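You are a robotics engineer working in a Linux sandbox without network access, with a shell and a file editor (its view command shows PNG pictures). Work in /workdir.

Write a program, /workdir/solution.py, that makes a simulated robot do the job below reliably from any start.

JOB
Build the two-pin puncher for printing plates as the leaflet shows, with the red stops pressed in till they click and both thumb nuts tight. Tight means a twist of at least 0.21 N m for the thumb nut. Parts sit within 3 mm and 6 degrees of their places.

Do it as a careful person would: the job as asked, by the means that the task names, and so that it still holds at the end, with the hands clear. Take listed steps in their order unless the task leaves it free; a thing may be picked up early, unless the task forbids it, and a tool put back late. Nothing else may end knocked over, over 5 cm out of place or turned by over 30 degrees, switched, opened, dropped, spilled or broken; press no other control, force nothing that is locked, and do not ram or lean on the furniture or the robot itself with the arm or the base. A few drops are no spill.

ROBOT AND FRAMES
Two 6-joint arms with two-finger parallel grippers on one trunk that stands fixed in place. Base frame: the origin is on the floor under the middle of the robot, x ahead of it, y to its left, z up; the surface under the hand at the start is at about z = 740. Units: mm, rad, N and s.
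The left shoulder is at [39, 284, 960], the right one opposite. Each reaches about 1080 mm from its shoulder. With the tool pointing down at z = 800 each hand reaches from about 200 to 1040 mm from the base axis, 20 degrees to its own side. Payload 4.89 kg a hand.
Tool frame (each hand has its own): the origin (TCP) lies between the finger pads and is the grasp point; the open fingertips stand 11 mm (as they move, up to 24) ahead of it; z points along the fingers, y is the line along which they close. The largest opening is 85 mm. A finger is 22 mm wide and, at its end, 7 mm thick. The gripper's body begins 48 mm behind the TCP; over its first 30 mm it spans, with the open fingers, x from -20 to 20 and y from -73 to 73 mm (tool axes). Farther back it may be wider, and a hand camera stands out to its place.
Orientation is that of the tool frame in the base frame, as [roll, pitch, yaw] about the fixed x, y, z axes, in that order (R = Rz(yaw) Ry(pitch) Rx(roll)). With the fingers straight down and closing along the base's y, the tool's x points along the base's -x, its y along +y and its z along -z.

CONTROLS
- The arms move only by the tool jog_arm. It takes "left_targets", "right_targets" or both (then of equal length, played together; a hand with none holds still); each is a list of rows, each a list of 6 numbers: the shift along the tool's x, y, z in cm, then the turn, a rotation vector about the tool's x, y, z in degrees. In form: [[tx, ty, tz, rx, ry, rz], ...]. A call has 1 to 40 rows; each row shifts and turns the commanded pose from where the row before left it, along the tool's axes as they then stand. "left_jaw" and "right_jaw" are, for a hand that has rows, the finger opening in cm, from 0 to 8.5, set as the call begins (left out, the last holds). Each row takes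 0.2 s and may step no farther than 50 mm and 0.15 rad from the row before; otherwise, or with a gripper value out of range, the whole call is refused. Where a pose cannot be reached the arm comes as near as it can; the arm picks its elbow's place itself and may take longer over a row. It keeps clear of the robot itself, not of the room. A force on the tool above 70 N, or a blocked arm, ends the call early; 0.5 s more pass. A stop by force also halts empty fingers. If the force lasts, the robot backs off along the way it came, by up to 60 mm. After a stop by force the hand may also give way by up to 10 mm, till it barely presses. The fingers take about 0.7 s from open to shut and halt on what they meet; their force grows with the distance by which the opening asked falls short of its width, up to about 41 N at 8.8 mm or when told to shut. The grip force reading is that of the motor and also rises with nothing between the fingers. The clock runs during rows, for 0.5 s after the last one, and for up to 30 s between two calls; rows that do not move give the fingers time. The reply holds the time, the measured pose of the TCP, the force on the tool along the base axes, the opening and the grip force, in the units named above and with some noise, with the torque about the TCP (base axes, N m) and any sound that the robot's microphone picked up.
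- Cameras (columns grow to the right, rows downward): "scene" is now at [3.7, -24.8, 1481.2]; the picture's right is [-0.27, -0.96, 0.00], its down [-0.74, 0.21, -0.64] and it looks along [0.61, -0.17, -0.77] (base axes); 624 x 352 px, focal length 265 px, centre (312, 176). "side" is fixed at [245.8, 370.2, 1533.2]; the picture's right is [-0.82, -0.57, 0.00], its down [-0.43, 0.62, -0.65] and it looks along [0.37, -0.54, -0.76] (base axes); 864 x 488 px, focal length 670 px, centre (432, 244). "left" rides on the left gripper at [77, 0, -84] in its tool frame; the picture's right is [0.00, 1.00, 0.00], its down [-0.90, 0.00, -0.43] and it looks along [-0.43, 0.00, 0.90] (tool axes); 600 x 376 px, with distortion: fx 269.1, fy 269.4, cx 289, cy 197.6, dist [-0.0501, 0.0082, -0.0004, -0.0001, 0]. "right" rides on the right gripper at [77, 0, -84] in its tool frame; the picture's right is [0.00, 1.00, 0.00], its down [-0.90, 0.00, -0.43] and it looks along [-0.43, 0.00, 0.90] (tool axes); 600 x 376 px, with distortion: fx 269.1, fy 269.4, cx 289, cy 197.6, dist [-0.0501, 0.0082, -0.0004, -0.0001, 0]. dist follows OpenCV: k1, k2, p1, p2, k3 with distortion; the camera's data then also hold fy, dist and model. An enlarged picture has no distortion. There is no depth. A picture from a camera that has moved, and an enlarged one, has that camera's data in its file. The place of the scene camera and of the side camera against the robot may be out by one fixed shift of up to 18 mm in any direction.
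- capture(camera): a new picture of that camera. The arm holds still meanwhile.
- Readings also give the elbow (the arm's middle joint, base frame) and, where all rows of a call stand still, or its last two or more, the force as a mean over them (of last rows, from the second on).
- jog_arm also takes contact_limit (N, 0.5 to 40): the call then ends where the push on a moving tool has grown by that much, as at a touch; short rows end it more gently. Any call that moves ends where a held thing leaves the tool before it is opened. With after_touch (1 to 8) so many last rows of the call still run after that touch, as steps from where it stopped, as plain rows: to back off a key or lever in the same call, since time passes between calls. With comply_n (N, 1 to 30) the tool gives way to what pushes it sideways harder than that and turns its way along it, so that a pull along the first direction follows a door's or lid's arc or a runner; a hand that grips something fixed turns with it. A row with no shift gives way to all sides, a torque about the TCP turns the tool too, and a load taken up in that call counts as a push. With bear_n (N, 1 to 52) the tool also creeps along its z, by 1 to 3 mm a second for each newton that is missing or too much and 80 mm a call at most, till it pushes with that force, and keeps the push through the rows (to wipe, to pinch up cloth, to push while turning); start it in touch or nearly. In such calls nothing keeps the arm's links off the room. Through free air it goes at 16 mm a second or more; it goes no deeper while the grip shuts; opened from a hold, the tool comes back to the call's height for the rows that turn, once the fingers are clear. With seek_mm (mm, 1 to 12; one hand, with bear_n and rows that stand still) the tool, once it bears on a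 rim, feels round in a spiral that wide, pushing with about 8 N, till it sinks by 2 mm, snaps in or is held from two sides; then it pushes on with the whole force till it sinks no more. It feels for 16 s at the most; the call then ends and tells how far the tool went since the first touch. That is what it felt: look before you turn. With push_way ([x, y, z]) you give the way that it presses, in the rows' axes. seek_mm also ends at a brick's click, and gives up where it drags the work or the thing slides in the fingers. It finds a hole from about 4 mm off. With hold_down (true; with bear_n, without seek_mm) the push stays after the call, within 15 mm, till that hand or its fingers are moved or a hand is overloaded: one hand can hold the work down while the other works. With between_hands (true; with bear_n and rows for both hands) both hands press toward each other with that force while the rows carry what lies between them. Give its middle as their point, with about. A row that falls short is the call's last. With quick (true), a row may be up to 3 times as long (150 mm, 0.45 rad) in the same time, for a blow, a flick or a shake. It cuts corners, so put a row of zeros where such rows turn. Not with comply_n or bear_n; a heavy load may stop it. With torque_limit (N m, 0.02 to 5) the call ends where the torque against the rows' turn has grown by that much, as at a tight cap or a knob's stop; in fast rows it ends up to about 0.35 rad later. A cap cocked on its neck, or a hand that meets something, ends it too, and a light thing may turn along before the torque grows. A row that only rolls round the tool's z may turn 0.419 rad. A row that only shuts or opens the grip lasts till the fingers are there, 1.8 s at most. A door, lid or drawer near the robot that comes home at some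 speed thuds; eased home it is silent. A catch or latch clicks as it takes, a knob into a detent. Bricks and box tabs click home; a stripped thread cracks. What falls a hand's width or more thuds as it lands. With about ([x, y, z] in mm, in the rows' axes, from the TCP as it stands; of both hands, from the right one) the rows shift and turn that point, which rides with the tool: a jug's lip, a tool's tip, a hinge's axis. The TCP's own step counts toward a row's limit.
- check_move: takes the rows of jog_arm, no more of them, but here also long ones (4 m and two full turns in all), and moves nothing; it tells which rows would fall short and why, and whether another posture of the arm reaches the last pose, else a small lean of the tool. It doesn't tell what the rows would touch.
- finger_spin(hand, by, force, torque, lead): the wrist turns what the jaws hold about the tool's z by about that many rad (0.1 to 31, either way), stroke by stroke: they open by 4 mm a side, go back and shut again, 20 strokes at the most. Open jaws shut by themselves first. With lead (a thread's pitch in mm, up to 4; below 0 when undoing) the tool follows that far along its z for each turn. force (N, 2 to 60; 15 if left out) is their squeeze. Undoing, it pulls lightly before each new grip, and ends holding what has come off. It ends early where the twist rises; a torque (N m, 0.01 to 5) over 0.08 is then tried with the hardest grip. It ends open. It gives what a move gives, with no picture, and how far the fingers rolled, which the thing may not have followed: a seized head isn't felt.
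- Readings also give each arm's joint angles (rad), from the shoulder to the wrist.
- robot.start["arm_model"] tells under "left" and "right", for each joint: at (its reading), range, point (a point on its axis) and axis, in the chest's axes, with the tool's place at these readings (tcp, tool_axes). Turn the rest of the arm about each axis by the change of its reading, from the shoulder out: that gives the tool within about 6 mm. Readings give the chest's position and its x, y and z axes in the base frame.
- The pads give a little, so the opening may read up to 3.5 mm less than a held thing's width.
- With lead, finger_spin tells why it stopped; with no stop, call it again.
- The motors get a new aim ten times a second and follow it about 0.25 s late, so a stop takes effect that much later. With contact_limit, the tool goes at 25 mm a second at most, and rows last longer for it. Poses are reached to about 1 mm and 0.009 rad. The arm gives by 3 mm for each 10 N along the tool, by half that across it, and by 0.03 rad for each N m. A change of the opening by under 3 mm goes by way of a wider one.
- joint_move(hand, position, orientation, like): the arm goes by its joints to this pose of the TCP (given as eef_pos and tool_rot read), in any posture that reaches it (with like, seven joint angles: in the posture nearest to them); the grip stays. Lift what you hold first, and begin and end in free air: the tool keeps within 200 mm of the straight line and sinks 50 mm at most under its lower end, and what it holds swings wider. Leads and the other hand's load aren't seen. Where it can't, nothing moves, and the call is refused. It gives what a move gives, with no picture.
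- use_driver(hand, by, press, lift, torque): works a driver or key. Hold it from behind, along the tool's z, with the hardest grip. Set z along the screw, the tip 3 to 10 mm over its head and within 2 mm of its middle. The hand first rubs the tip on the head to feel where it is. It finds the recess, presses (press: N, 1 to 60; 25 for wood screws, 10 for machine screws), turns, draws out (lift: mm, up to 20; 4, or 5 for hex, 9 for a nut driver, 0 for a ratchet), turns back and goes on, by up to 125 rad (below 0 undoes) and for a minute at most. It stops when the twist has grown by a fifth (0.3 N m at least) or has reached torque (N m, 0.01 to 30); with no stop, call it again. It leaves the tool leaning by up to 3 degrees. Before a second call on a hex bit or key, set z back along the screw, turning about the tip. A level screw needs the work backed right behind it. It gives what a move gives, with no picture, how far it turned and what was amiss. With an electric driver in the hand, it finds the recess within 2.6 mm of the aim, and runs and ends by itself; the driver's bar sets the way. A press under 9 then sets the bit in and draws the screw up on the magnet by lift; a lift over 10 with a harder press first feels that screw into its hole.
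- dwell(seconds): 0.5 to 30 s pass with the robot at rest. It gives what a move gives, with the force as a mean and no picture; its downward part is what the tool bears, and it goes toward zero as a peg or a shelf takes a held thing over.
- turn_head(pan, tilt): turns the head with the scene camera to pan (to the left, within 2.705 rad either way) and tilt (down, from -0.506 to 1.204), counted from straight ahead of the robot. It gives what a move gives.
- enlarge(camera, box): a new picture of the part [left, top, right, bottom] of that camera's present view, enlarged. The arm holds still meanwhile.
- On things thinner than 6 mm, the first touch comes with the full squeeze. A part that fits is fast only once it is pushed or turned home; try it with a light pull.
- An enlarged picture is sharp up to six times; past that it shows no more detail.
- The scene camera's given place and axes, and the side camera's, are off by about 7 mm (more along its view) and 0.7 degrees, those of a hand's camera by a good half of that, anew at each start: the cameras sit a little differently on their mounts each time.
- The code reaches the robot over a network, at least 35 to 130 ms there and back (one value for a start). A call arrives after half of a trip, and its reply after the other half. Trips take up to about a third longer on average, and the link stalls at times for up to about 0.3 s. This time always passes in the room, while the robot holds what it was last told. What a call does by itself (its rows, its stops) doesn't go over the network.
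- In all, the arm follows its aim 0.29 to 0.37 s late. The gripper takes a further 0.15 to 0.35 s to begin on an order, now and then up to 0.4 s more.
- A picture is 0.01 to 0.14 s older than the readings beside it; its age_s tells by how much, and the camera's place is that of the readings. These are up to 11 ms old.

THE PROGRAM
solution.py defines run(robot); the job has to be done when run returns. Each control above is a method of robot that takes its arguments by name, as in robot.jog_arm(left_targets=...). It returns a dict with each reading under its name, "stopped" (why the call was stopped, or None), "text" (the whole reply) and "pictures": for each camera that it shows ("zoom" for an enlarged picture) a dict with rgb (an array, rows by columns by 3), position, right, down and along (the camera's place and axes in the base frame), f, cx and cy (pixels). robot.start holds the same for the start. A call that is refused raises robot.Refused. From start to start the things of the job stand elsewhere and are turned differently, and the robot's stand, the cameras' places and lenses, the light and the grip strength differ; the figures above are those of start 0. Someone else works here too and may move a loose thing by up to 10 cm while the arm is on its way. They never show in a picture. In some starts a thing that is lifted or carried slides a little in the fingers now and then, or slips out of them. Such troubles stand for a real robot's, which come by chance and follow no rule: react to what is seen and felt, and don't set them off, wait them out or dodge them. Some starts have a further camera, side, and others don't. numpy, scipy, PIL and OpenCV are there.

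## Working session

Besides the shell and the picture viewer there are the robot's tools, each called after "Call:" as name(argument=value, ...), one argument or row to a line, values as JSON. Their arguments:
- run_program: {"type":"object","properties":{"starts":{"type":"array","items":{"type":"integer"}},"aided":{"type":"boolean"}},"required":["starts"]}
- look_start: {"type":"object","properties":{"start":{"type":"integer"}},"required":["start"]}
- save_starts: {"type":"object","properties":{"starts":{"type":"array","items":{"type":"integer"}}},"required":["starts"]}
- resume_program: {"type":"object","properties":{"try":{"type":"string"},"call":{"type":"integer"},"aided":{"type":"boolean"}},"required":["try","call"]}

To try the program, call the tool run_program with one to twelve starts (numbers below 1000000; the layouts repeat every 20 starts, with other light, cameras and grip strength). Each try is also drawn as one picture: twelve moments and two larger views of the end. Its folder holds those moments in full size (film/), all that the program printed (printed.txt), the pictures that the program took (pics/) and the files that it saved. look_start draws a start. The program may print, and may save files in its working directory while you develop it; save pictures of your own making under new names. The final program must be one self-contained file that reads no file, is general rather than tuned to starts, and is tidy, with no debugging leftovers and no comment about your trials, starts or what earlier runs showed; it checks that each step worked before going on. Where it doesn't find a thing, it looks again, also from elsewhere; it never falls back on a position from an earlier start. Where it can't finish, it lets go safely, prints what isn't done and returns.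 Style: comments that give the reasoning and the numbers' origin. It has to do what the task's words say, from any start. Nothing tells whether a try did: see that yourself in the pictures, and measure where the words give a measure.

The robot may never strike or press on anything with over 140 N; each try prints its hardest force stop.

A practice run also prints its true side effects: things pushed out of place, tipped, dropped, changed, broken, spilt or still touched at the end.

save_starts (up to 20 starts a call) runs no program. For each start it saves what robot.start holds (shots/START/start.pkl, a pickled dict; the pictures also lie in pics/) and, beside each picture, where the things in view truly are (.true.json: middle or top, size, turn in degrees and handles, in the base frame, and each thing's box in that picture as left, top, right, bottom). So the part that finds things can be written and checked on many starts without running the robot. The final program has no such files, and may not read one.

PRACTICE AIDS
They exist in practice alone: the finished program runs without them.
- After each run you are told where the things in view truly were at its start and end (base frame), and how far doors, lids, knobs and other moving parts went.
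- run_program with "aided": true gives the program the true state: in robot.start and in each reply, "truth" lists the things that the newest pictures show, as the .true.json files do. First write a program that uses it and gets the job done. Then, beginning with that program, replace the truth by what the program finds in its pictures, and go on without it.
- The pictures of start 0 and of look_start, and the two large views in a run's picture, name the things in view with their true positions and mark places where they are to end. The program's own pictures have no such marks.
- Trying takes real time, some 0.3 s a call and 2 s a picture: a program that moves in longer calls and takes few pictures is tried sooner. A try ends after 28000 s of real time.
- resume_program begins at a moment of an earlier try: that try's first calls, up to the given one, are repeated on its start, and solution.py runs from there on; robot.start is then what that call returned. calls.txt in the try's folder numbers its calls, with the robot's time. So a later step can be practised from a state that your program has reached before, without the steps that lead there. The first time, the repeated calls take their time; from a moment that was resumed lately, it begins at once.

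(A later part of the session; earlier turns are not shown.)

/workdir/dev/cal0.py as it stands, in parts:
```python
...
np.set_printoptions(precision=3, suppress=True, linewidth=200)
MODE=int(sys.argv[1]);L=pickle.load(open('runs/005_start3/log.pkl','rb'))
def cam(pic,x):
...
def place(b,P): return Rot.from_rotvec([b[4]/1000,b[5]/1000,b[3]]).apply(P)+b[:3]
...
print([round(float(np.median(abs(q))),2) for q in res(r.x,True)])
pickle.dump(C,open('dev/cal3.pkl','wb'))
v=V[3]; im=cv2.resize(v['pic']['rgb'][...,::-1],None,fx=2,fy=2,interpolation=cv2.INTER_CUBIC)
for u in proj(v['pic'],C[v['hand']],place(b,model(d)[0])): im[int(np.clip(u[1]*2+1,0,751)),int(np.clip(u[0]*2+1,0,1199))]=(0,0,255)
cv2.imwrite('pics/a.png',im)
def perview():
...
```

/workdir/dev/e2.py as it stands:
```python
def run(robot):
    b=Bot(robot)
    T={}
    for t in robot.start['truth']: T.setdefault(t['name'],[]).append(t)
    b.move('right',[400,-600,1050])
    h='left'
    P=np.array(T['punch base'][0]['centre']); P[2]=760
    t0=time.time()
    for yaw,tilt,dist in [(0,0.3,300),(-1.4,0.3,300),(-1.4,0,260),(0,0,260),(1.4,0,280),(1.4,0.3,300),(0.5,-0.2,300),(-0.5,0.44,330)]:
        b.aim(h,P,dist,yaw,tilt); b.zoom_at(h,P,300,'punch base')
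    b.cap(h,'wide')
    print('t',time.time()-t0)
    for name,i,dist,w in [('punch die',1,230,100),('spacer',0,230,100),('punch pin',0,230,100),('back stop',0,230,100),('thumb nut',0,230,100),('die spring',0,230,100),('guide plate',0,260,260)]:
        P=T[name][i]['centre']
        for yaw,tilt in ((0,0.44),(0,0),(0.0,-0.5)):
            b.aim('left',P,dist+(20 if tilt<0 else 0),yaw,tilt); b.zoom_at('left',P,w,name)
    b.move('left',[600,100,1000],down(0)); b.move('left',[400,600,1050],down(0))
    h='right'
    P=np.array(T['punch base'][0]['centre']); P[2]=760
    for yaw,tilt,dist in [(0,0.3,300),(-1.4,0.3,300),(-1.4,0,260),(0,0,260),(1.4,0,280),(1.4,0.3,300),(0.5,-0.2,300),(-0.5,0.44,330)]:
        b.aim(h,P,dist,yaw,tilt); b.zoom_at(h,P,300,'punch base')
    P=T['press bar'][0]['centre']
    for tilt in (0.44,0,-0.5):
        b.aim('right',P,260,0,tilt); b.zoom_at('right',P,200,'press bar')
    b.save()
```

```bash
cd /workdir
mkdir -p src; cat > src/10_geom.py <<'EOF'
import itertools

import cv2
import numpy as np
from scipy.optimize import least_squares
from scipy.spatial.transform import Rotation

# ------------------------------------------------------------------ poses
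# A pose is a 4x4 matrix; lengths are in mm, angles in rad.

EX, EY, EZ = np.eye(3)


def pose(position=(0, 0, 0), rotvec=(0, 0, 0)):
    T = np.eye(4)
    T[:3, :3] = Rotation.from_rotvec(np.array(rotvec, float)).as_matrix()
    T[:3, 3] = position
    return T


def upright(position, yaw=0.0):
    return pose(position, (0, 0, yaw))


def inv(T):
    return np.linalg.inv(T)


def apply(T, points):
    return np.asarray(points, float) @ T[:3, :3].T + T[:3, 3]


def shifted(T, by):
    return pose(by) @ T


def twisted(T, twist):
    """T after a shift and a turn about its own origin, both in outer axes."""
    out = pose(rotvec=twist[3:]) @ T
    out[:3, 3] = T[:3, 3] + twist[:3]
    return out


def turn_between(A, B):
    """The rotation vector, in outer axes, that takes A's axes to B's."""
    return Rotation.from_matrix(B[:3, :3] @ A[:3, :3].T).as_rotvec()


def yaw_of(T):
    return np.arctan2(T[1, 0], T[0, 0])


def wrap(angle):
    return (angle + np.pi) % (2 * np.pi) - np.pi


def norm(v):
    return np.linalg.norm(v, axis=-1)


def unit(v):
    return v / np.maximum(norm(v), 1e-9)[..., None]


def flat_distance(A, B):
    return norm(A[:2, 3] - B[:2, 3])


def hand_down(position, yaw=0.0, lean=0.0):
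    """Tool pose with the fingers down and the camera looking along `yaw`.

    A positive lean swings the fingertips forward, the way the camera looks.
    """
    return upright(position, yaw) @ pose(rotvec=(0, np.pi - lean, 0))

EOF
cat > src/20_shape.py <<'EOF'

# ----------------------------------------------------------------- shapes

def circle(x, y, z, r):
    a = np.linspace(0, 2 * np.pi, int(np.clip(6 * r, 20, 64)), endpoint=False)
    ring = np.c_[np.cos(a), np.sin(a), 0 * a]
    return r * ring + (x, y, z), np.cross(EZ, ring)


def line(a, b):
    a, b = np.array(a, float), np.array(b, float)
    n = int(np.clip(norm(b - a) / 1.2, 3, 60))
    t = (np.arange(n)[:, None] + 0.5) / n
    return a + t * (b - a), np.tile(unit(b - a), (n, 1))


class Shape:
    """A part as boxes, posts and holes, with its origin at its foot.

    box: (half x, half y, bottom, top)
    post: (x, y, radius, bottom, top, chamfer)
    hole: (x, y, radius, height of its mouth, chamfer)
    """

    def __init__(self, boxes=(), posts=(), holes=()):
        self.boxes, self.posts, self.holes = boxes, posts, holes
        self.height = max([b[3] for b in boxes] + [p[4] for p in posts])
        self.radius = max([np.hypot(*b[:2]) for b in boxes] + [p[2] for p in posts])

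    def outline(self, eye):
        """Points on the edges as seen from `eye`, and their directions.

        The third result says where to test whether each point is hidden: a
        hole's inner edge lies inside the solid, so its mouth stands for it.
        """
        edges, lift = [], []
        for hx, hy, z0, z1 in self.boxes:
            corners = [(hx, hy), (-hx, hy), (-hx, -hy), (hx, -hy)]
            for a, b in zip(corners, corners[1:] + corners[:1]):
                edges += [line((*a, z), (*b, z)) for z in (z0, z1)]
        for x, y, r, z0, z1, c in self.posts:
            edges += [circle(x, y, z0 + c, r), circle(x, y, z1 - c, r)]
            if c:
                edges += [circle(x, y, z1, r - c)]
            away = np.hypot(eye[0] - x, eye[1] - y)
            if away > 2 * r:
                for side in (1, -1):
                    a = np.arctan2(eye[1] - y, eye[0] - x) + side * np.arccos(r / away)
                    at = (x + r * np.cos(a), y + r * np.sin(a))
                    edges.append(line((*at, z0 + c), (*at, z1 - c)))
        lift += [0] * len(edges)
        for x, y, r, z, c in self.holes:
            edges.append(circle(x, y, z, r + c))
            lift.append(0)
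            if c:
                edges.append(circle(x, y, z - c, r))
                lift.append(c)
        points, ways = (np.vstack(e) for e in zip(*edges))
        lift = np.repeat(lift, [len(e[0]) for e in edges])
        return points, ways, points + lift[:, None] * EZ

    def hides(self, points, eye, grown=-0.15):
        """Whether the solid, grown by so much, stands between eye and points."""
        ray = eye - points
        ray[abs(ray) < 1e-9] = 1e-9

        def slab(axis, low, high):
            t = (np.array([[low - grown], [high + grown]]) - points[:, axis]) / ray[:, axis]
            return t.min(0), t.max(0)

        def tube(x, y, r):
            p, d = points[:, :2] - (x, y), ray[:, :2]
            a, b, c = (d * d).sum(1), (p * d).sum(1), (p * p).sum(1) - (r + grown) ** 2
            root = np.sqrt(np.maximum(b * b - a * c, 0))
            return (-b - root) / a, (-b + root) / a

        solids = [[slab(0, -hx, hx), slab(1, -hy, hy), slab(2, z0, z1)]
                  for hx, hy, z0, z1 in self.boxes]
        for x, y, r, z0, z1, c in self.posts:
            solids += [[tube(x, y, r), slab(2, z0 + c, z1 - c)],
                       [tube(x, y, r - c), slab(2, z0, z1)]]
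        hidden = np.zeros(len(points), bool)
        for spans in solids:
            enter, leave = np.max([s[0] for s in spans], 0), np.min([s[1] for s in spans], 0)
            hidden |= np.maximum(enter, 0) < np.minimum(leave, 1)
        return hidden

EOF
cat > dev/dims.py <<'EOF'
exec(open('src/10_geom.py').read()); exec(open('src/20_shape.py').read())
import pickle,sys
np.set_printoptions(precision=2, suppress=True, linewidth=200)
L=pickle.load(open('runs/005_start3/log.pkl','rb')); C=pickle.load(open('dev/cal3.pkl','rb'))
a_=np.radians(25.5); M=np.eye(4); M[:3,:3]=np.array([[0,1,0],[-np.cos(a_),0,-np.sin(a_)],[-np.sin(a_),0,np.cos(a_)]]).T; M[:3,3]=[77,0,-84]
for l in L:
    T=np.eye(4); T[:3,3],T[:3,:3]=l['pose']; c=C[l['hand']]
    l['eye']=T@M@pose(c[:3],c[3:6]/1000); l['f']=l['pic']['f']*(1+c[6]/1000)
def proj(l,P):
    q=apply(inv(l['eye']),P); return l['f']*q[...,:2]/q[...,2:]+[l['pic']['cx']-.5,l['pic']['cy']-.5]
def rect(l,P):
    m=proj(l,P).astype(np.float32); return cv2.remap(l['pic']['rgb'][...,::-1].copy(),m[...,0],m[...,1],cv2.INTER_CUBIC)
if __name__=='__main__':
  out=[]
  for name,c,H in [('punch die',(645,121),21),('spacer',(600,203),15),('punch pin',(415,177),52),('back stop',(770,259),51),('thumb nut',(724,-249),14),('die spring',(506,-56),24)]:
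    V=[l for l in L if l['tag']==name]
    # side view mapped on the vertical plane through the axis, 10 px per mm
    l=V[2]; z0=740 if name!='back stop' else 770
    y,z=np.meshgrid(np.arange(-16,16,.125),np.arange(62,-18,-.125))
    im=rect(l,np.stack([0*y+c[0],c[1]-y,z0+z],-1)); im=(255*(im/255.)**.7).astype(np.uint8)
    for k in range(-15,62,5): cv2.line(im,(0,int((62-k)*8)),(12,int((62-k)*8)),(0,0,255)); cv2.putText(im,str(k),(14,int((62-k)*8)+4),0,.35,(0,0,255))
    out.append(im)
  cv2.imwrite('pics/a.png',np.hstack(out))
EOF
python3 dev/cal0.py 2 >/dev/null; python3 dev/dims.py
```

```text
(no output)
```

View /workdir/pics/a.png

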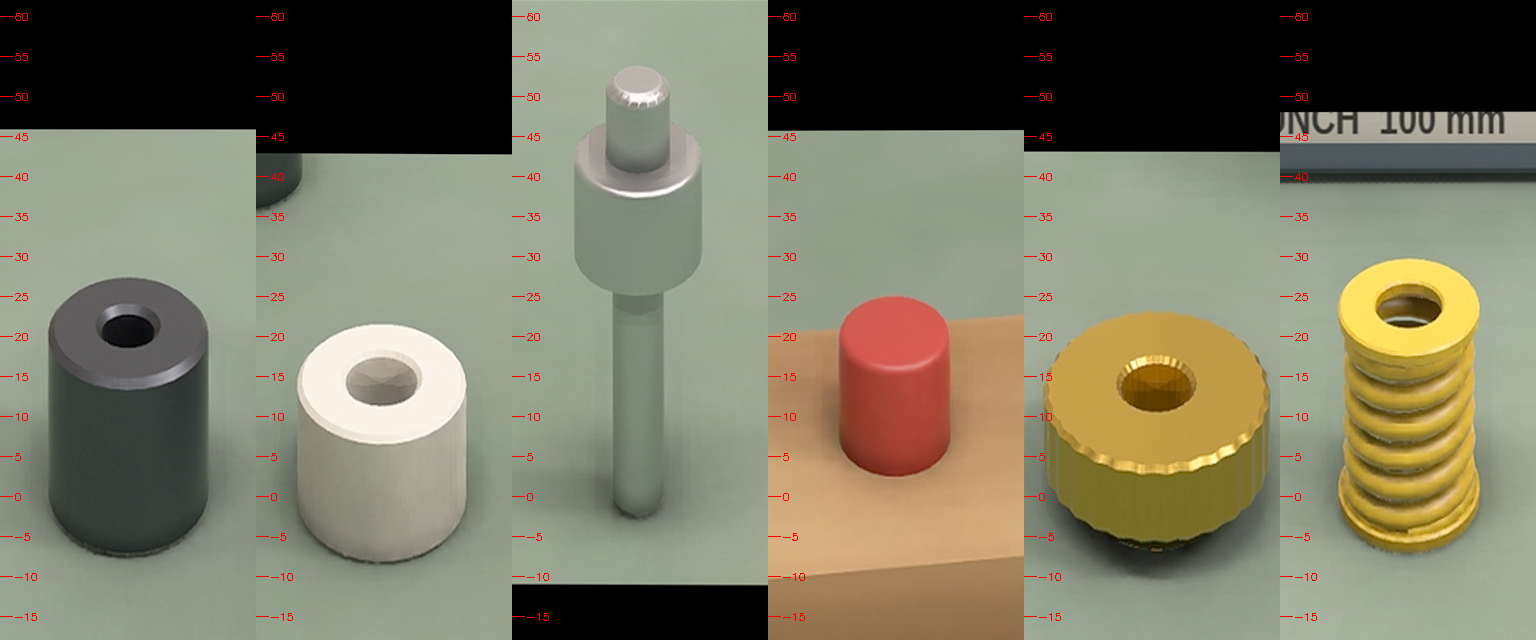

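```bash
cd /workdir; cat > src/30_view.py <<'EOF'

# ------------------------------------------------------ pictures and fits
# A "body" is a list of (shape, pose in the body's frame).

class View:
    """One enlarged, and so undistorted, picture with its camera's pose."""

    def __init__(self, picture, camera, lens=1.0):
        self.rgb, self.camera, self.eye = picture['rgb'], camera, camera[:3, 3]
        self.f = picture['f'] * lens
        self.centre = np.array([picture['cx'], picture['cy']]) - 0.5
        self.size = np.array(self.rgb.shape[1::-1])
        # The root lifts the dark tones, where the die and the base have their edges.
        self.smooth = cv2.GaussianBlur(16 * np.sqrt(self.rgb.astype(np.float32) + 8), (0, 0), 1)
        self.gx, self.gy = (cv2.Sobel(self.smooth, -1, *d, scale=1 / 8) for d in ((1, 0), (0, 1)))
        # Most of any picture is plain, so the median slope is the camera's grain.
        self.faint = max(1.0, 3 * np.median(np.hypot(norm(self.gx), norm(self.gy))))

    def project(self, points):
        q = apply(inv(self.camera), points)
        return self.f * q[..., :2] / np.maximum(q[..., 2:], 1) + self.centre

    def on_level(self, uv, z):
        """Where the rays through pixels meet the level z."""
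        xy = (np.asarray(uv, float) - self.centre) / self.f
        ray = np.concatenate([xy, np.ones_like(xy[..., :1])], -1) @ self.camera[:3, :3].T
        return self.eye + ray * (z - self.eye[2]) / np.minimum(ray[..., 2:], -1e-3)

    def inside(self, uv, border=2):
        return ((uv >= border) & (uv < self.size - border - 1)).all(-1)

    def pixels_per_mm(self, point):
        return self.f / max(apply(inv(self.camera), point)[2], 1)

    @staticmethod
    def sample(image, uv):
        uv = np.atleast_2d(uv).astype(np.float32)
        grid = uv if uv.ndim == 3 else uv[None]
        out = cv2.remap(image, grid[..., 0], grid[..., 1], cv2.INTER_LINEAR,
                        borderMode=cv2.BORDER_REPLICATE)
        return out if uv.ndim == 3 else out[0]

    def hidden(self, points, solids, grown=-0.15):
        hidden = np.zeros(len(points), bool)
        for shape, T in solids:
            hidden |= shape.hides(apply(inv(T), points), apply(inv(T), self.eye), grown)
        return hidden

    def edges(self, body, T, cover=()):
        """The body's visible edge points, their pixels and their normals there."""
        solids = [(shape, T @ L) for shape, L in body]
        found = []
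        for shape, S in solids:
            points, ways, tests = shape.outline(apply(inv(S), self.eye))
            found.append((apply(S, points), ways @ S[:3, :3].T, apply(S, tests)))
        points, ways, tests = (np.vstack(a) for a in zip(*found))
        uv = self.project(points)
        seen = self.inside(uv) & ~self.hidden(tests, solids) & ~self.hidden(tests, cover, 0.5)
        along = unit(self.project(points + 0.1 * ways) - uv)
        return points[seen], uv[seen], np.c_[-along[:, 1], along[:, 0]][seen]

    def slope(self, uv, normals):
        """The change of colour across each edge, at a row of pixels per edge."""
        nx, ny = normals.T[..., None, None].astype(np.float32)
        return norm(self.sample(self.gx, uv) * nx + self.sample(self.gy, uv) * ny)

    def nearest_edges(self, uv, normals, reach):
        """How far along each normal the best edge lies; NaN where there is none."""
        steps = np.arange(-reach - 0.5, reach + 0.51, 0.5)
        g = self.slope(uv[:, None] + steps[:, None] * normals[:, None], normals)
        mid = g[:, 1:-1]
        peak = (mid > g[:, :-2]) & (mid >= g[:, 2:]) & (mid > self.faint)
        merit = peak * np.minimum(mid, 4 * self.faint) * np.exp(-(steps[1:-1] / reach) ** 2)
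        i, row = merit.argmax(1) + 1, np.arange(len(uv))
        a, b, c = g[row, i - 1], g[row, i], g[row, i + 1]
        offset = steps[i] + 0.25 * (a - c) / np.minimum(a - 2 * b + c, -1e-6)
        return np.where(peak.any(1), offset, np.nan)

    def best_shift(self, uv, normals, reach):
        """The shift of an outline, in pixels, that lays it on the most edges."""
        pick = slice(None, None, max(1, len(uv) // 250))
        uv, normals, best = uv[pick], normals[pick], np.zeros(2)
        step = max(1.0, reach / 24)
        for span, by in ((reach, step), (step, step / 3)):
            axis = np.arange(-span, span + by / 2, by)
            shifts = best + np.stack(np.meshgrid(axis, axis), -1).reshape(-1, 2)
            g = self.slope(uv[:, None] + shifts, normals)
            merit = (g / (g + 3 * self.faint)).mean(0)
            best = shifts[merit.argmax()]
        return best, merit.max()


ON_TABLE = np.eye(6)[[0, 1, 5]]
SLIDE_FLAT = np.eye(6)[:2]
SLIDE = np.eye(6)[:3]


def fit(views, body, T, freedoms, search=0.0, cover=None):
    """Move a body along the given twists till its edges lie on the pictures'.

    With `search` (mm) it first tries all places that far along the first two
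    twists. `cover(view)` lists solids that may hide it. Returns the pose and
    the share of its visible edges that the pictures show.
    """
    covers = [cover(v) if cover else () for v in views]
    scales = [v.pixels_per_mm(T[:3, 3]) for v in views]
    if search:
        points, uv, normals = views[0].edges(body, T, covers[0])
        if len(points) < 12:
            return T, 0.0
        shift, _ = views[0].best_shift(uv, normals, search * scales[0])
        mid = points.mean(0)
        J = views[0].project(mid + freedoms[:2, :3]) - views[0].project(mid)
        T = shifted(T, np.linalg.solve(J.T, shift) @ freedoms[:2, :3])
    # The last reach is under a chamfer's width, so that its two edges aren't mixed up.
    for reach in (2.0, 1.4, 1.0, 0.6, 0.4, 0.3):
        rows, misses = [], []
        for view, hides, scale in zip(views, covers, scales):
            points, uv, normals = view.edges(body, T, hides)
            if not len(points):
                continue
            arms = points - T[:3, 3]
            moved = [view.project(points + 1e-3 * (t[:3] + np.cross(t[3:], arms))) for t in freedoms]
            rows.append(((np.array(moved) - uv) * normals).sum(-1).T * 1e3 / scale)
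            misses.append(view.nearest_edges(uv, normals, max(1.5, reach * scale)) / scale)
        if not rows or np.isfinite(np.concatenate(misses)).sum() < 12:
            return T, 0.0
        J, miss = np.vstack(rows), np.concatenate(misses)
        seen = np.isfinite(miss)
        J, miss, step = J[seen], miss[seen], np.zeros(len(freedoms))
        for _ in range(5):
            w = 1 / (1 + (3 * (miss - J @ step) / reach) ** 2)
            H = J.T @ (w[:, None] * J)
            step = np.linalg.solve(H + 1e-4 * np.diag(np.diag(H) + 1), J.T @ (w * miss))
        T = twisted(T, step @ freedoms)
    return T, seen.mean()

EOF
cat > dev/dims2.py <<'EOF'
__name__='x'; exec(open('dev/dims.py').read()); exec(open('src/30_view.py').read())
for l in L: l['v']=View(l['pic'],l['eye'],l['f']/l['pic']['f'])
MODELS={
'punch die':((645,121,740),0,lambda r,h,c,b,bc:Shape(posts=[(0,0,r,0,h,c)],holes=[(0,0,b,h,bc)]),[10,21,.7,3.3,.7]),
'spacer':((600,203,740),0,lambda r,h,c,b,bc:Shape(posts=[(0,0,r,0,h,c)],holes=[(0,0,b,h,bc)]),[10.5,15,.6,4.4,.6]),
'punch pin':((415,177,740),0,lambda r0,r1,z1,z2,r2,h,c,c1:Shape(posts=[(0,0,r0,0,z1+1,.7),(0,0,r1,z1,z2,c1),(0,0,r2,z2-1.2,h,c)]),[3.1,8,30.5,44,4,52,1.1,.5]),
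'back stop':((770,259,770),0,lambda r,z,h,c:Shape(posts=[(0,0,r,z,h,c)]),[7,7.5,21,.7]),
'thumb nut':((724,-249,740),0,lambda r,z,h,c,b,bc,r0:Shape(posts=[(0,0,r,z,h,c),(0,0,r0,0,z+1,0)],holes=[(0,0,b,h,bc)]),[13.8,3.5,14,.6,4.2,.8,8.5]),
'die spring':((506,-56,740),0,lambda r,h,t,b,rm:Shape(posts=[(0,0,r,0,t,0),(0,0,r,h-t,h,0),(0,0,rm,t,h-t,0)],holes=[(0,0,b,h,0)]),[8.75,24,1.5,4.2,8]),
'guide plate':((789,-10,740),92,lambda hx,hy,h,sx,sy,sr,sc,px,py,pr,pc,qr,qz,qc:Shape(boxes=[(hx,hy,0,h)],holes=[e for k in(1,-1) for e in[(k*sx,sy,sr,h,sc),(k*px,py,pr,h,pc),(k*px,py,qr,qz,qc)]]),[110,28,13,95,15.5,4.4,.7,50,-13,9.3,.8,3.3,9,.7]),
'press bar':((806,-315,740),81,lambda hx,hy,h,px,pr,pc,r,z0,z1,c:Shape(boxes=[(hx,hy,0,h)],posts=[(0,0,r,z0,z1,c)],holes=[(k*px,0,pr,h,pc) for k in(1,-1)]),[68,12,12,50,4.4,.7,20,26,38,1.5]),
}
out=[]
for name,(c,yaw,mk,d) in MODELS.items():
    V=[l['v'] for l in L if l['tag']==name]; d=np.array(d,float); T=upright(c,np.radians(yaw))
    fr=ON_TABLE if yaw else SLIDE_FLAT
    T,sc=fit(V,[(mk(*d),np.eye(4))],T,fr,4)
    for reach in (1,.7,.5,.4,.3,.3):
        rows=[];ms=[]
        for v in V:
            S=mk(*d); eye=apply(inv(T),v.eye); P,W,Q=S.outline(eye); ok=~S.hides(Q,eye); uv=v.project(apply(T,P)); ok&=v.inside(uv)
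            t=unit(v.project(apply(T,P+.1*W))-uv); n=np.c_[-t[:,1],t[:,0]]; s=v.pixels_per_mm(T[:3,3])
            m=v.nearest_edges(uv,n,max(1.5,reach*s))/s; ok&=np.isfinite(m); J=[]
            for i in range(len(d)):
                for e in (1e-4,-1e-4):
                    P2=mk(*(d+e*np.eye(len(d))[i])).outline(eye)[0]
                    if len(P2)==len(P): break
                J.append(((v.project(apply(T,P2))-uv)*n).sum(1)/e/s if len(P2)==len(P) else 0*m)
            for tw in np.eye(6)[[0,1,5]]: J.append(((v.project(apply(twisted(T,1e-5*tw),P))-uv)*n).sum(1)/1e-5/s*(1 if yaw or tw[5]==0 else 0))
            rows.append(np.array(J).T[ok]); ms.append(m[ok])
        J=np.vstack(rows);m=np.concatenate(ms);st=np.zeros(J.shape[1])
        for _ in range(6):
            w=1/(1+(3*(m-J@st)/reach)**2); st=np.linalg.solve(J.T@(w[:,None]*J)+.5*np.eye(len(st)),J.T@(w*m))
        d+=st[:-3]; T=twisted(T,st[-3:]@np.eye(6)[[0,1,5]])
    print(name,T[:3,3],'%.1f'%np.degrees(yaw_of(T)),d,'score %.2f'%sc,'faint %.1f'%V[0].faint)
    for v in V:
        T2,s2=fit([v],[(mk(*d),np.eye(4))],shifted(T,(2,-2,0)),fr,5); print('    ',T2[:3,3]-T[:3,3],'%.2f'%s2,end='')
    print()
    if yaw:
      for v in V[::2]:
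        im=v.rgb[:376,:,::-1].copy()
        for u in v.edges([(mk(*d),np.eye(4))],T)[1]: im[min(375,int(round(u[1]))),int(round(u[0]))]=(0,0,255)
        out.append(im)
cv2.imwrite('pics/a.png',np.vstack([np.hstack(out[:2]),np.hstack(out[2:])]))
EOF
python3 dev/dims2.py
```

```text
punch die [644.92 120.82 740.  ] 0.0 [ 9.98 21.4   0.78  3.3   0.77] score 0.89 faint 1.2
     [0.01 0.01 0.  ] 0.99     [-0.03 -0.08  0.  ] 0.93     [0.03 0.22 0.  ] 0.97
spacer [599.89 203.38 740.  ] 0.0 [10.52 15.05  0.6   4.44  0.64] score 0.93 faint 1.0
     [-0.06  0.09  0.  ] 0.98     [ 0.09 -0.02  0.  ] 0.91     [-0.04 -0.04  0.  ] 0.96
punch pin [415.01 177.3  740.  ] 0.0 [ 3.18  7.95 30.4  43.1   3.98 51.8   0.87  0.46] score 0.82 faint 1.0
     [ 0.01 -0.07  0.  ] 0.93     [-0.16  0.09  0.  ] 0.91     [ 0.01 -0.    0.  ] 0.91
back stop [770.19 259.25 770.  ] 0.0 [ 6.88  7.44 20.36  0.11] score 0.86 faint 1.6
     [ 0.03 -0.06  0.  ] 1.00     [-0.04  0.07  0.  ] 0.94     [ 0.02 -0.01  0.  ] 0.99
thumb nut [ 724.   -249.52  740.  ] 0.0 [14.02  5.1  14.19  0.59  4.38  0.62  8.01] score 0.81 faint 1.0
     [ 0.21 -0.14  0.  ] 0.99     [-0.07  0.02  0.  ] 0.98     [-0.02  0.04  0.  ] 0.98
die spring [506.12 -56.09 740.  ] 0.0 [ 8.82 23.75  1.41  4.18  8.1 ] score 0.95 faint 1.0
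     [ 0.01 -0.03  0.  ] 1.00     [-0.09  0.    0.  ] 0.95     [0.08 0.03 0.  ] 0.95
guide plate [788.93 -10.28 740.  ] 91.6 [110.33  28.13  13.27  95.21  16.05   4.43   0.71  50.03 -12.25   9.87   0.03   3.3    9.     0.7 ] score 0.91 faint 1.5
     [ 0.59 -0.07  0.  ] 0.89     [-0.05  0.07  0.  ] 0.97     [ 0.06 -0.04  0.  ] 0.96
press bar [ 805.79 -314.9   740.  ] 80.8 [68.2  12.06 12.99 50.11  4.7   0.14 19.72 24.57 36.93  1.28] score 0.68 faint 1.1
     [ 0.02 -0.02  0.  ] 1.00     [-0.06 -0.02  0.  ] 0.95     [0.1  0.03 0.  ] 0.92
```

View /workdir/pics/a.png

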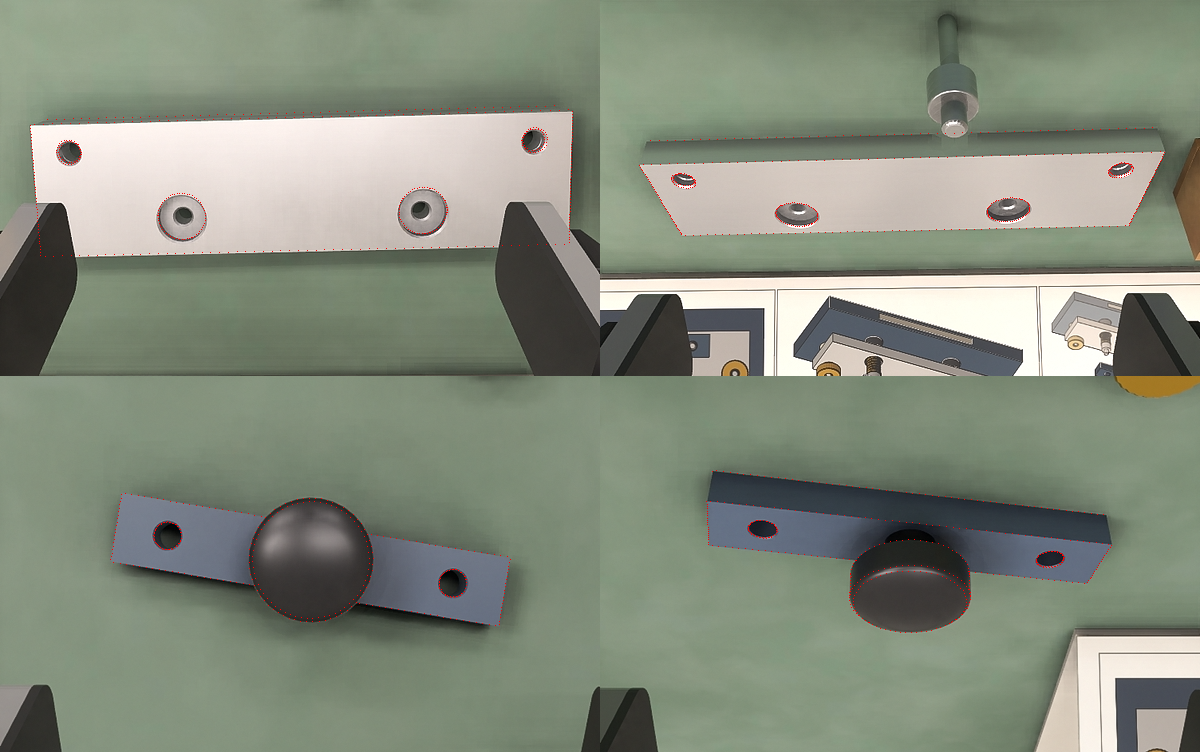

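```bash
cd /workdir; cat > src/25_parts.py <<'EOF'

# -------------------------------------------------------------- the parts
# All sizes were measured in close pictures of the kit.

def pair(x, y, *rest):
    return [(x, y, *rest), (-x, y, *rest)]


BASE_TOP, POCKET_DEPTH, SEAT_DEPTH = 20.0, 8.0, 4.0
POCKET, STOP_HOLE, STUD = (50, -12), (22, 14), (95, 16)

SHAPES = {
    'base': Shape(boxes=[(125, 50, 0, BASE_TOP)],
                  posts=pair(*STUD, 4, BASE_TOP - 2, 61, 1.1),
                  holes=pair(*POCKET, 10.4, BASE_TOP, 0.8) + pair(*STOP_HOLE, 3.3, BASE_TOP, 0.8)),
    'die': Shape(posts=[(0, 0, 10, 0, 21.2, 0.75)], holes=[(0, 0, 3.3, 21.2, 0.75)]),
    'stop': Shape(posts=[(0, 0, 6.9, 7.5, 20.5, 0.2), (0, 0, 3, 0, 8.5, 0)]),
    'spacer': Shape(posts=[(0, 0, 10.5, 0, 15, 0.6)], holes=[(0, 0, 4.4, 15, 0.65)]),
    'plate': Shape(boxes=[(110, 28, 0, 13)],
                   holes=pair(*STUD, 4.4, 13, 0.7) + pair(*POCKET, 9.2, 13, 0.7)),
    'nut': Shape(posts=[(0, 0, 14, 5, 14, 0.6), (0, 0, 8, 0, 6, 0)], holes=[(0, 0, 4.4, 14, 0.6)]),
    'spring': Shape(posts=[(0, 0, 8.8, 0, 1.4, 0), (0, 0, 8.1, 1.4, 22.3, 0), (0, 0, 8.8, 22.3, 23.7, 0)],
                    holes=[(0, 0, 4.2, 23.7, 0)]),
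    'pin': Shape(posts=[(0, 0, 3.15, 0, 31.5, 0.7), (0, 0, 8, 30.3, 43, 0.5), (0, 0, 4, 41.8, 51.8, 0.9)]),
    'bar': Shape(boxes=[(68, 12, 0, 13)], posts=[(0, 0, 19.7, 24.5, 37, 1.3), (0, 0, 8, 12, 25, 0)],
                 holes=pair(50, 0, 4.7, 13, 0)),
}


def body_of(kind):
    return [(SHAPES[kind], np.eye(4))]

EOF
cat > src/40_hand.py <<'EOF'

# -------------------------------------------------------------- the hands

class Trouble(Exception):
    """A step didn't go as planned; the message says what was seen."""


def tip_lead(opening):
    """How far the fingertips stand ahead of the TCP (found by touching the table)."""
    return float(np.interp(opening, (0, 16, 30, 43, 56, 70, 85), (23.8, 24.1, 23.6, 22.2, 19.8, 16.2, 11)))


def stated_mount():
    """The hand camera in the tool frame, as the robot's description gives it."""
    c, s = np.cos(np.radians(25.5)), np.sin(np.radians(25.5))
    mount = pose((77, 0, -84))
    mount[:3, :3] = np.array([[0, 1, 0], [-c, 0, -s], [-s, 0, c]]).T
    return mount


class Hand:
    """One arm with its gripper and camera.

    Every move is reckoned from the measured pose, so nothing drifts and no
    stop has to be accounted for.
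    """

    STILL = [[0.0] * 6]

    def __init__(self, robot, side):
        self.robot, self.side, self.reply = robot, side, robot.start
        self.outward = 1 if side == 'left' else -1
        self.mount, self.lens, self.calibrated = stated_mount(), 1.0, False
        picture = robot.start['pictures'][side]
        self.frame = np.array(picture['rgb'].shape[1::-1])
        self.focal, self.middle = picture['f'], np.array([picture['cx'], picture['cy']])
        model = robot.start['arm_model'][side]
        p, across = np.array(model['point']), np.array(model['axis'][1])
        self.shoulder = p[0] + robot.start['chest position']
        self.stretch = norm(np.cross(p[3] - p[1], across)) + norm(np.cross(p[4] - p[3], across))
        self.wrist_aside = (p[5] - p[0]) @ across
        self.wrist_link = abs((p[6] - p[5]) @ model['axis'][5])
        self.wrist_to_tcp = abs((model['tcp'] - p[5]) @ model['axis'][6])

    # Readings

    def read(self, name):
        return self.reply[f'{self.side}_{name}']

    @property
    def tcp(self):
        return pose(self.read('eef_pos'), Rotation.from_euler('xyz', self.read('tool_rot')).as_rotvec())

    @property
    def opening(self):
        return self.read('grip_width')

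    # Reach

    def heading(self, T):
        """The direction of the upright plane in which the arm works at this pose."""
        wrist = T[:3, 3] - self.wrist_to_tcp * T[:3, 2] - self.shoulder
        aside = np.clip(self.wrist_aside / norm(wrist[:2]), -1, 1)
        return np.arctan2(wrist[1], wrist[0]) - np.arcsin(aside)

    def yaw(self, T):
        """The hand's yaw, counted the way round that the last joint can go."""
        return self.heading(T) + wrap(np.arctan2(T[1, 1], T[0, 1]) - np.pi / 2 - self.heading(T))

    def spare_reach(self, T):
        """How many mm the arm has left at this pose; below 0 it can't get there."""
        heading = self.heading(T)
        across = np.array([-np.sin(heading), np.cos(heading), 0])
        wrist = T[:3, 3] - self.wrist_to_tcp * T[:3, 2] - self.shoulder
        span = norm(np.cross(wrist - self.wrist_link * unit(np.cross(T[:3, 2], across)), across))
        # The last joint ends at 3.05 rad, and the elbow folds no closer than 130 mm.
        if abs(self.yaw(T) - heading) > 2.85 or span < 160:
            return -100.0
        return self.stretch - span

    # Moving

    def call(self, control, **arguments):
        self.reply = getattr(self.robot, control)(**arguments)
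        trace(self, control, arguments)
        return self.reply

    def jog(self, rows, jaw=None, **options):
        if jaw is not None:
            options[f'{self.side}_jaw'] = float(np.clip(jaw / 10, 0, 8.5))
        for i in range(0, len(rows), 40):
            if self.call('jog_arm', **{f'{self.side}_targets': rows[i:i + 40]}, **options)['stopped']:
                break
        return self.reply['stopped']

    def between(self, A, B, step):
        """Poses from A to B, at most `step` mm and 0.14 rad apart."""
        spin = self.yaw(B) - self.yaw(A)
        tip = turn_between(A, pose(rotvec=spin * -EZ) @ B)
        way = B[:3, 3] - A[:3, 3]
        n = int(np.ceil(max(norm(way) / step, np.hypot(spin, norm(tip)) / 0.14, 1e-6)))
        return [twisted(twisted(A, np.r_[way, tip] * t), np.r_[0, 0, 0, spin * t * EZ])
                for t in np.arange(1, n + 1) / n]

    def rows_to(self, goals, step):
        rows, at = [], self.tcp
        for goal in goals:
            for T in self.between(at, goal, step):
                move, at = inv(at) @ T, T
                turn = Rotation.from_matrix(move[:3, :3]).as_rotvec(degrees=True)
                rows.append([*(move[:3, 3] / 10).tolist(), *turn.tolist()])
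            rows += self.STILL  # lest the arm, which lags, cut the corner
        return rows

    def go(self, *goals, step=40, jaw=None):
        """Go through free air, and wait till the arm is steady enough for a picture."""
        stopped = self.jog(self.rows_to(goals, step) + self.STILL * 2, jaw)
        miss = norm(self.tcp[:3, 3] - goals[-1][:3, 3])
        if stopped or miss > 8:
            raise Trouble(f'the {self.side} hand stopped {miss:.0f} mm short ({stopped})')

    def trim(self, goal):
        """Null what a move left over. The arm aims at whole mm, so 0.6 mm is as near as it gets."""
        for _ in range(3):
            miss = goal[:3, 3] - self.tcp[:3, 3]
            whole = np.where(abs(miss) > 0.6, np.round(miss), 0)
            if not whole[:2].any() and abs(whole[2]) < 2:
                break
            self.go(shifted(self.tcp, whole))

    def feel(self, goal, limit, step=2.0):
        """Go slowly toward a pose; true if a touch ended the move."""
        return bool(self.jog(self.rows_to([goal], step), contact_limit=limit))

    def set_jaw(self, opening):
        # The gripper begins up to 0.75 s late and then needs up to 0.7 s.
        self.jog(self.STILL * 6, opening)

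    def push(self, force, seconds=1.0, **options):
        """Bear straight down with so many newtons."""
        way = (self.tcp[:3, :3].T @ -EZ).tolist()
        return self.jog(self.STILL * int(5 * seconds), bear_n=force, push_way=way, **options)

    # Seeing

    def look(self, points, margin=12.0):
        """An enlarged picture that takes in these points and `margin` mm around them."""
        q = apply(inv(self.tcp @ self.mount), np.atleast_2d(points))
        depth = np.maximum(q[:, 2:], 20)
        uv, pad = self.focal * q[:, :2] / depth + self.middle, self.focal * margin / depth
        low, high = (uv - pad).min(0), (uv + pad).max(0)
        # Past six times a picture shows no more detail.
        size = self.frame * np.clip(((high - low) / self.frame).max(), 1 / 6, 1)
        corner = np.clip((low + high - size) / 2, 0, self.frame - size)
        return self.enlarge([*corner, *(corner + size)])

    def enlarge(self, box):
        reply = self.robot.enlarge(camera=self.side, box=[int(round(b)) for b in box])
        # The place given with a picture is less true than the tool's reading.
        view = View(reply['pictures']['zoom'], self.tcp @ self.mount, self.lens)
        trace_view(self, reply['pictures']['zoom'])
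        return view

EOF
cat > src/15_debug.py <<'EOF'

# DEBUG-BEGIN
import pickle
np.set_printoptions(precision=2, suppress=True, linewidth=200)
CALLS = [0]
def trace(hand, control, args):
    CALLS[0] += 1
    r = hand.reply
    extra = {k: v for k, v in r.items() if k not in ('text', 'pictures', 'truth', 't', 'stopped', 'head pan, tilt') and not k.startswith(('left_', 'right_', 'chest')) and 'joints allow' not in k}
    a = {k: (len(v) if 'targets' in k else v) for k, v in args.items() if k not in ('push_way', 'hand')}
    tail = r['text'].split('head pan, tilt')[-1].split('\n')[1:]
    print(f"  #{CALLS[0]} t{r['t']} {hand.side[0]} {control} {list(a.items())} -> {np.array(hand.read('eef_pos'))} w{hand.opening} g{hand.read('finger_force')} F{hand.read('contact_force')} M{hand.read('moment')}", extra or '', [t[:150] for t in tail] or '')
def trace_view(hand, pic):
    CALLS[0] += 1
    pickle.dump(dict(pic={k: v for k, v in pic.items() if k != 'rgb'}, tcp=hand.tcp, mount=hand.mount, lens=hand.lens, side=hand.side, opening=hand.opening, truth=hand.reply.get('truth')), open(f'v{CALLS[0]:03d}.pkl', 'wb'))
    print(f'  #{CALLS[0]} pic')
# DEBUG-END
EOF
cat > src/50_calib.py <<'EOF'

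def calibrate(hand, views, body, T):
    """Find how the camera truly sits on the hand, from views of one resting body.

    `views` are (view, tool pose). Each view is first fitted on its own, which
    tells which pixels the body's edges are at; then one mount, one focal
    length and one pose of the body have to explain them all.
    """
    poses = [T] * len(views)
    for search in (14, 0):
        matches = []
        for (view, tcp), T in zip(views, poses):
            view.camera = tcp @ hand.mount
            view.eye = view.camera[:3, 3]
            if search:
                for turn in (0, 0):
                    T, _ = fit([view], body, T, ON_TABLE, search)
            T, _ = fit([view], body, T, np.eye(6)[[0, 1, 2, 5]])
            T, share = fit([view], body, T, np.eye(6))
            points, uv, normals = view.edges(body, T)
            offset = view.nearest_edges(uv, normals, 1.5)
            ok = np.isfinite(offset)
            matches.append((apply(inv(T), points[ok]), (uv + offset[:, None] * normals)[ok], normals[ok], T))
        T0, mount, focals = matches[0][3], hand.mount, [v.f / hand.lens for v, _ in views]
        T0 = upright(T0[:3, 3], yaw_of(T0))

        def unpack(x):
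            return mount @ pose(x[:3], x[3:6] / 300), hand.lens + x[6] / 300, twisted(T0, np.r_[x[7:10], 0, 0, x[10] / 100])

        def misses(x):
            mount, lens, T = unpack(x)
            out = []
            for (view, tcp), f, (points, uv, normals, _) in zip(views, focals, matches):
                q = apply(inv(tcp @ mount) @ T, points)
                out.append(((f * lens * q[:, :2] / q[:, 2:] + view.centre - uv) * normals).sum(1))
            return out

        x = np.zeros(11)
        for scale in (5, 0.5):
            x = least_squares(lambda x: np.concatenate(misses(x)), x, loss='soft_l1', f_scale=scale).x
        errors = [np.median(abs(m)) for m in misses(x)]
        hand.mount, hand.lens, T = unpack(x)
        for (view, _), f in zip(views, focals):
            view.f = f * hand.lens
        poses = [T] * len(views)
    return T, errors

EOF
cat > dev/t_cal.py <<'EOF'
import glob
for f in sorted(glob.glob('src/[1-5]*.py')): exec(open(f).read())
L=pickle.load(open('runs/005_start3/log.pkl','rb'))
class H: pass
import time
for side in('left','right'):
  for sel in (range(8),(0,1,4,6,7),(1,3,5,6)):
    h=H(); h.mount=stated_mount(); h.lens=1; V=[]
    for l in L:
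        if l['tag']=='punch base' and l['hand']==side:
            T=np.eye(4); T[:3,3],T[:3,:3]=l['pose']; V.append((View(l['pic'],T@h.mount),T))
    V=[V[i] for i in sel]; t=time.time()
    T,e=calibrate(h,V,body_of('base'),upright((624,-37,740),-1.55))
    D=inv(stated_mount())@h.mount
    print(side,T[:3,3],'%.4f'%yaw_of(T),np.array(e),D[:3,3],1000*Rotation.from_matrix(D[:3,:3]).as_rotvec(),'%.4f'%h.lens,'grip pt',apply(stated_mount()@inv(h.mount),[0,0,20]),'%.1fs'%(time.time()-t))
    if len(sel)==8:
      for k in(1,-1):
        S=[(Shape(posts=[(0,0,4,18,61,1.1)]),np.eye(4))]; print('stud',(inv(T)@fit([v for v,_ in V],S,T@pose((95*k,16.5,0)),SLIDE)[0])[:3,3],end=' ')
        S=[(Shape(posts=[(0,0,.1,0,.1,0)],holes=[(0,0,3.3,20,.8)]),np.eye(4))]; print('hole',(inv(T)@fit([v for v,_ in V],S,T@pose((22*k,14,0)),SLIDE)[0])[:3,3])
EOF
python3 dev/t_cal.py
```

```text
left [620.29 -40.01 739.66] -1.5703 [0.55 0.74 0.35 0.48 0.61 0.58 0.42 0.61] [ 0.91  1.98 -0.83] [ 0.42 -8.02  2.33] 0.9964 grip pt [ 1.38  0.16 21.57] 8.9s
stud [94.88 16.84  0.1 ] hole [22.02 13.7   0.2 ]
stud [-95.01  16.71   0.45] hole [-22.04  13.74   0.18]
left [620.36 -40.07 739.87] -1.5573 [0.5  0.81 0.52 0.45 0.59] [-0.69  1.04  0.07] [ -3.1   -3.16 -10.46] 0.9931 grip pt [ 1.28  0.84 20.61] 7.4s
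left [620.27 -40.   739.67] -1.5714 [0.72 0.45 0.68 0.44] [1.17 2.69 0.9 ] [ 3.12 -8.7   2.26] 0.9892 grip pt [ 2.49 -0.02 20.12] 3.8s
right [620.35 -40.07 739.85] -1.5667 [0.58 0.72 0.55 0.44 0.49 0.67 0.41 0.54] [-3.63  0.82 -8.86] [-0.69  0.51 -7.98] 0.9965 grip pt [-3.02  3.37 28.39] 8.4s
stud [94.18 17.31  0.01] hole [21.88 14.01  0.22]
stud [-94.8   16.21   0.08] hole [-22.05  13.68   0.25]
right [620.36 -40.29 740.6 ] -1.5627 [0.4  0.73 0.43 0.48 0.59] [-3.98  2.12 -7.37] [  2.68   1.22 -11.71] 0.9896 grip pt [-1.6   3.55 27.34] 4.6s
right [620.24 -40.24 740.31] -1.5662 [0.65 0.41 0.61 0.4 ] [-3.75  1.56 -7.44] [ 1.75  0.53 -8.82] 0.9892 grip pt [-2.02  3.48 27.23] 5.0s
```

```bash
cd /workdir; python3 - <<'EOF'
s=open('src/25_parts.py').read()
s=s.replace("(22, 14), (95, 16)","(22, 14), (95, 17)").replace("pair(*STUD, 4.4, 13, 0.7) + pair(*POCKET, 9.2, 13, 0.7)","pair(95, 16, 4.4, 13, 0.7) + pair(50, -13, 9.2, 13, 0.7)")
open('src/25_parts.py','w').write(s)
s=open('src/30_view.py').read()
s=s.replace("""        self.rgb, self.camera, self.eye = picture['rgb'], camera, camera[:3, 3]
        self.f = picture['f'] * lens
""","""        self.rgb, self.stated_f = picture['rgb'], picture['f']
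        self.place(camera, lens)
""").replace("""    def project(self, points):""","""    def place(self, camera, lens):
        self.camera, self.eye, self.f = camera, camera[:3, 3], self.stated_f * lens

    def project(self, points):""")
s=s.replace("""        J, miss, step = J[seen], miss[seen], np.zeros(len(freedoms))
        for _ in range(5):
            w = 1 / (1 + (3 * (miss - J @ step) / reach) ** 2)
            H = J.T @ (w[:, None] * J)
            step = np.linalg.solve(H + 1e-4 * np.diag(np.diag(H) + 1), J.T @ (w * miss))
        T = twisted(T, step @ freedoms)
""","""        T = twisted(T, robust_step(J[seen], miss[seen], reach / 3) @ freedoms)
""").replace("""def fit(views""","""def robust_step(J, miss, scale):
    \"\"\"Solve J step = miss, with little heed to rows that are off by more than `scale`.\"\"\"
    step = np.zeros(J.shape[1])
    for _ in range(8):
        w = 1 / (1 + ((miss - J @ step) / scale) ** 2)
        step = np.linalg.solve(J.T @ (w[:, None] * J) + 0.02 * np.eye(len(step)), J.T @ (w * miss))
    return step


def fit(views""")
open('src/30_view.py','w').write(s)
EOF
sed -i '/^from scipy.optimize/d' src/10_geom.py
cat > src/50_calib.py <<'EOF'

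def calibrate(hand, shots, body, T):
    """Find how the camera truly sits on the hand, from pictures of one resting body.

    `shots` are (view, tool pose). One mount, one focal length and one pose of
    the body have to explain them all. At first the pictures disagree by many
    mm, so each is fitted on its own to learn which pixels show which edge.
    Returns the body's pose and each picture's median miss in mm.
    """
    def varied(x):
        return (hand.mount @ pose(x[:3], x[3:6] / 300), hand.lens + x[6] / 300,
                twisted(T, np.r_[x[7:10], 0, 0, x[10] / 100]))

    def misses(x):
        mount, lens, S = varied(x)
        out = []
        for (view, tcp), (points, uv, normals) in zip(shots, matches):
            view.place(tcp @ mount, lens)
            out.append(((uv - view.project(apply(S, points))) * normals).sum(1)
                       / view.pixels_per_mm(S[:3, 3]))
        return out

    for search, reach in ((16, 1.5), (4, 1.0), (0, 0.8), (0, 0.5), (0, 0.4), (0, 0.4)):
        matches = []
        for view, _ in shots:
            S = T
            if search:
                S = fit([view], body, S, ON_TABLE, search)[0]
                S = fit([view], body, S, np.eye(6)[[0, 1, 2, 5]])[0]
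            points, uv, normals = view.edges(body, S)
            offset = view.nearest_edges(uv, normals, max(1.5, reach * view.pixels_per_mm(S[:3, 3])))
            ok = np.isfinite(offset)
            matches.append((apply(inv(S), points[ok]), (uv + offset[:, None] * normals)[ok], normals[ok]))
        for scale in (3 * reach, reach / 3) if search else (reach / 3,):
            miss = np.concatenate(misses(np.zeros(11)))
            J = np.array([miss - np.concatenate(misses(0.01 * x)) for x in np.eye(11)]).T / 0.01
            hand.mount, hand.lens, T = varied(robust_step(J, miss, scale))
        errors = [np.median(abs(m)) if len(m) > 50 else np.inf for m in misses(np.zeros(11))]
    return T, errors

EOF
python3 dev/t_cal.py
```

```text
left [620.07 -39.96 739.88] -1.5704 [0.28 0.24 0.14 0.15 0.22 0.18 0.15 0.32] [ 0.32  2.28 -2.15] [ 1.39 -5.98  3.06] 1.0003 grip pt [ 0.98  0.52 22.82] 5.6s
stud [94.97 17.05 -0.01] hole [22.03 13.93 -0.03]
stud [-94.95  16.98   0.3 ] hole [-21.98  13.98  -0.03]
left [620.   -40.04 740.05] -1.5704 [0.32 0.25 0.17 0.16 0.24] [ 0.72  1.97 -1.98] [ 0.3  -7.57  2.92] 0.9992 grip pt [ 0.89  0.33 22.61] 3.9s
left [620.04 -39.94 739.8 ] -1.5727 [0.24 0.14 0.15 0.13] [ 0.66  2.61 -1.94] [ 2.79 -6.98  4.79] 0.9998 grip pt [ 1.22  0.34 22.66] 2.2s
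right [620.13 -40.02 740.03] -1.5707 [0.27 0.27 0.21 0.14 0.13 0.23 0.16 0.2 ] [ -3.71   1.04 -10.25] [ 0.16  0.66 -3.6 ] 1.0008 grip pt [-3.5   3.54 29.69] 5.5s
stud [94.92 17.04  0.17] hole [22.03 13.81  0.16]
stud [-95.03  17.03   0.09] hole [-21.89  13.69   0.37]
right [620.1  -40.14 740.11] -1.5701 [0.24 0.25 0.14 0.16 0.23] [ -3.43   1.12 -11.75] [ 0.46 -0.31 -3.94] 1.0052 grip pt [-4.11  3.38 31.04] 3.7s
right [620.03 -40.1  740.07] -1.5702 [0.24 0.14 0.25 0.14] [ -3.86   1.02 -10.38] [ 0.5  0.9 -4.1] 1.0010 grip pt [-3.62  3.64 29.77] 2.5s
```

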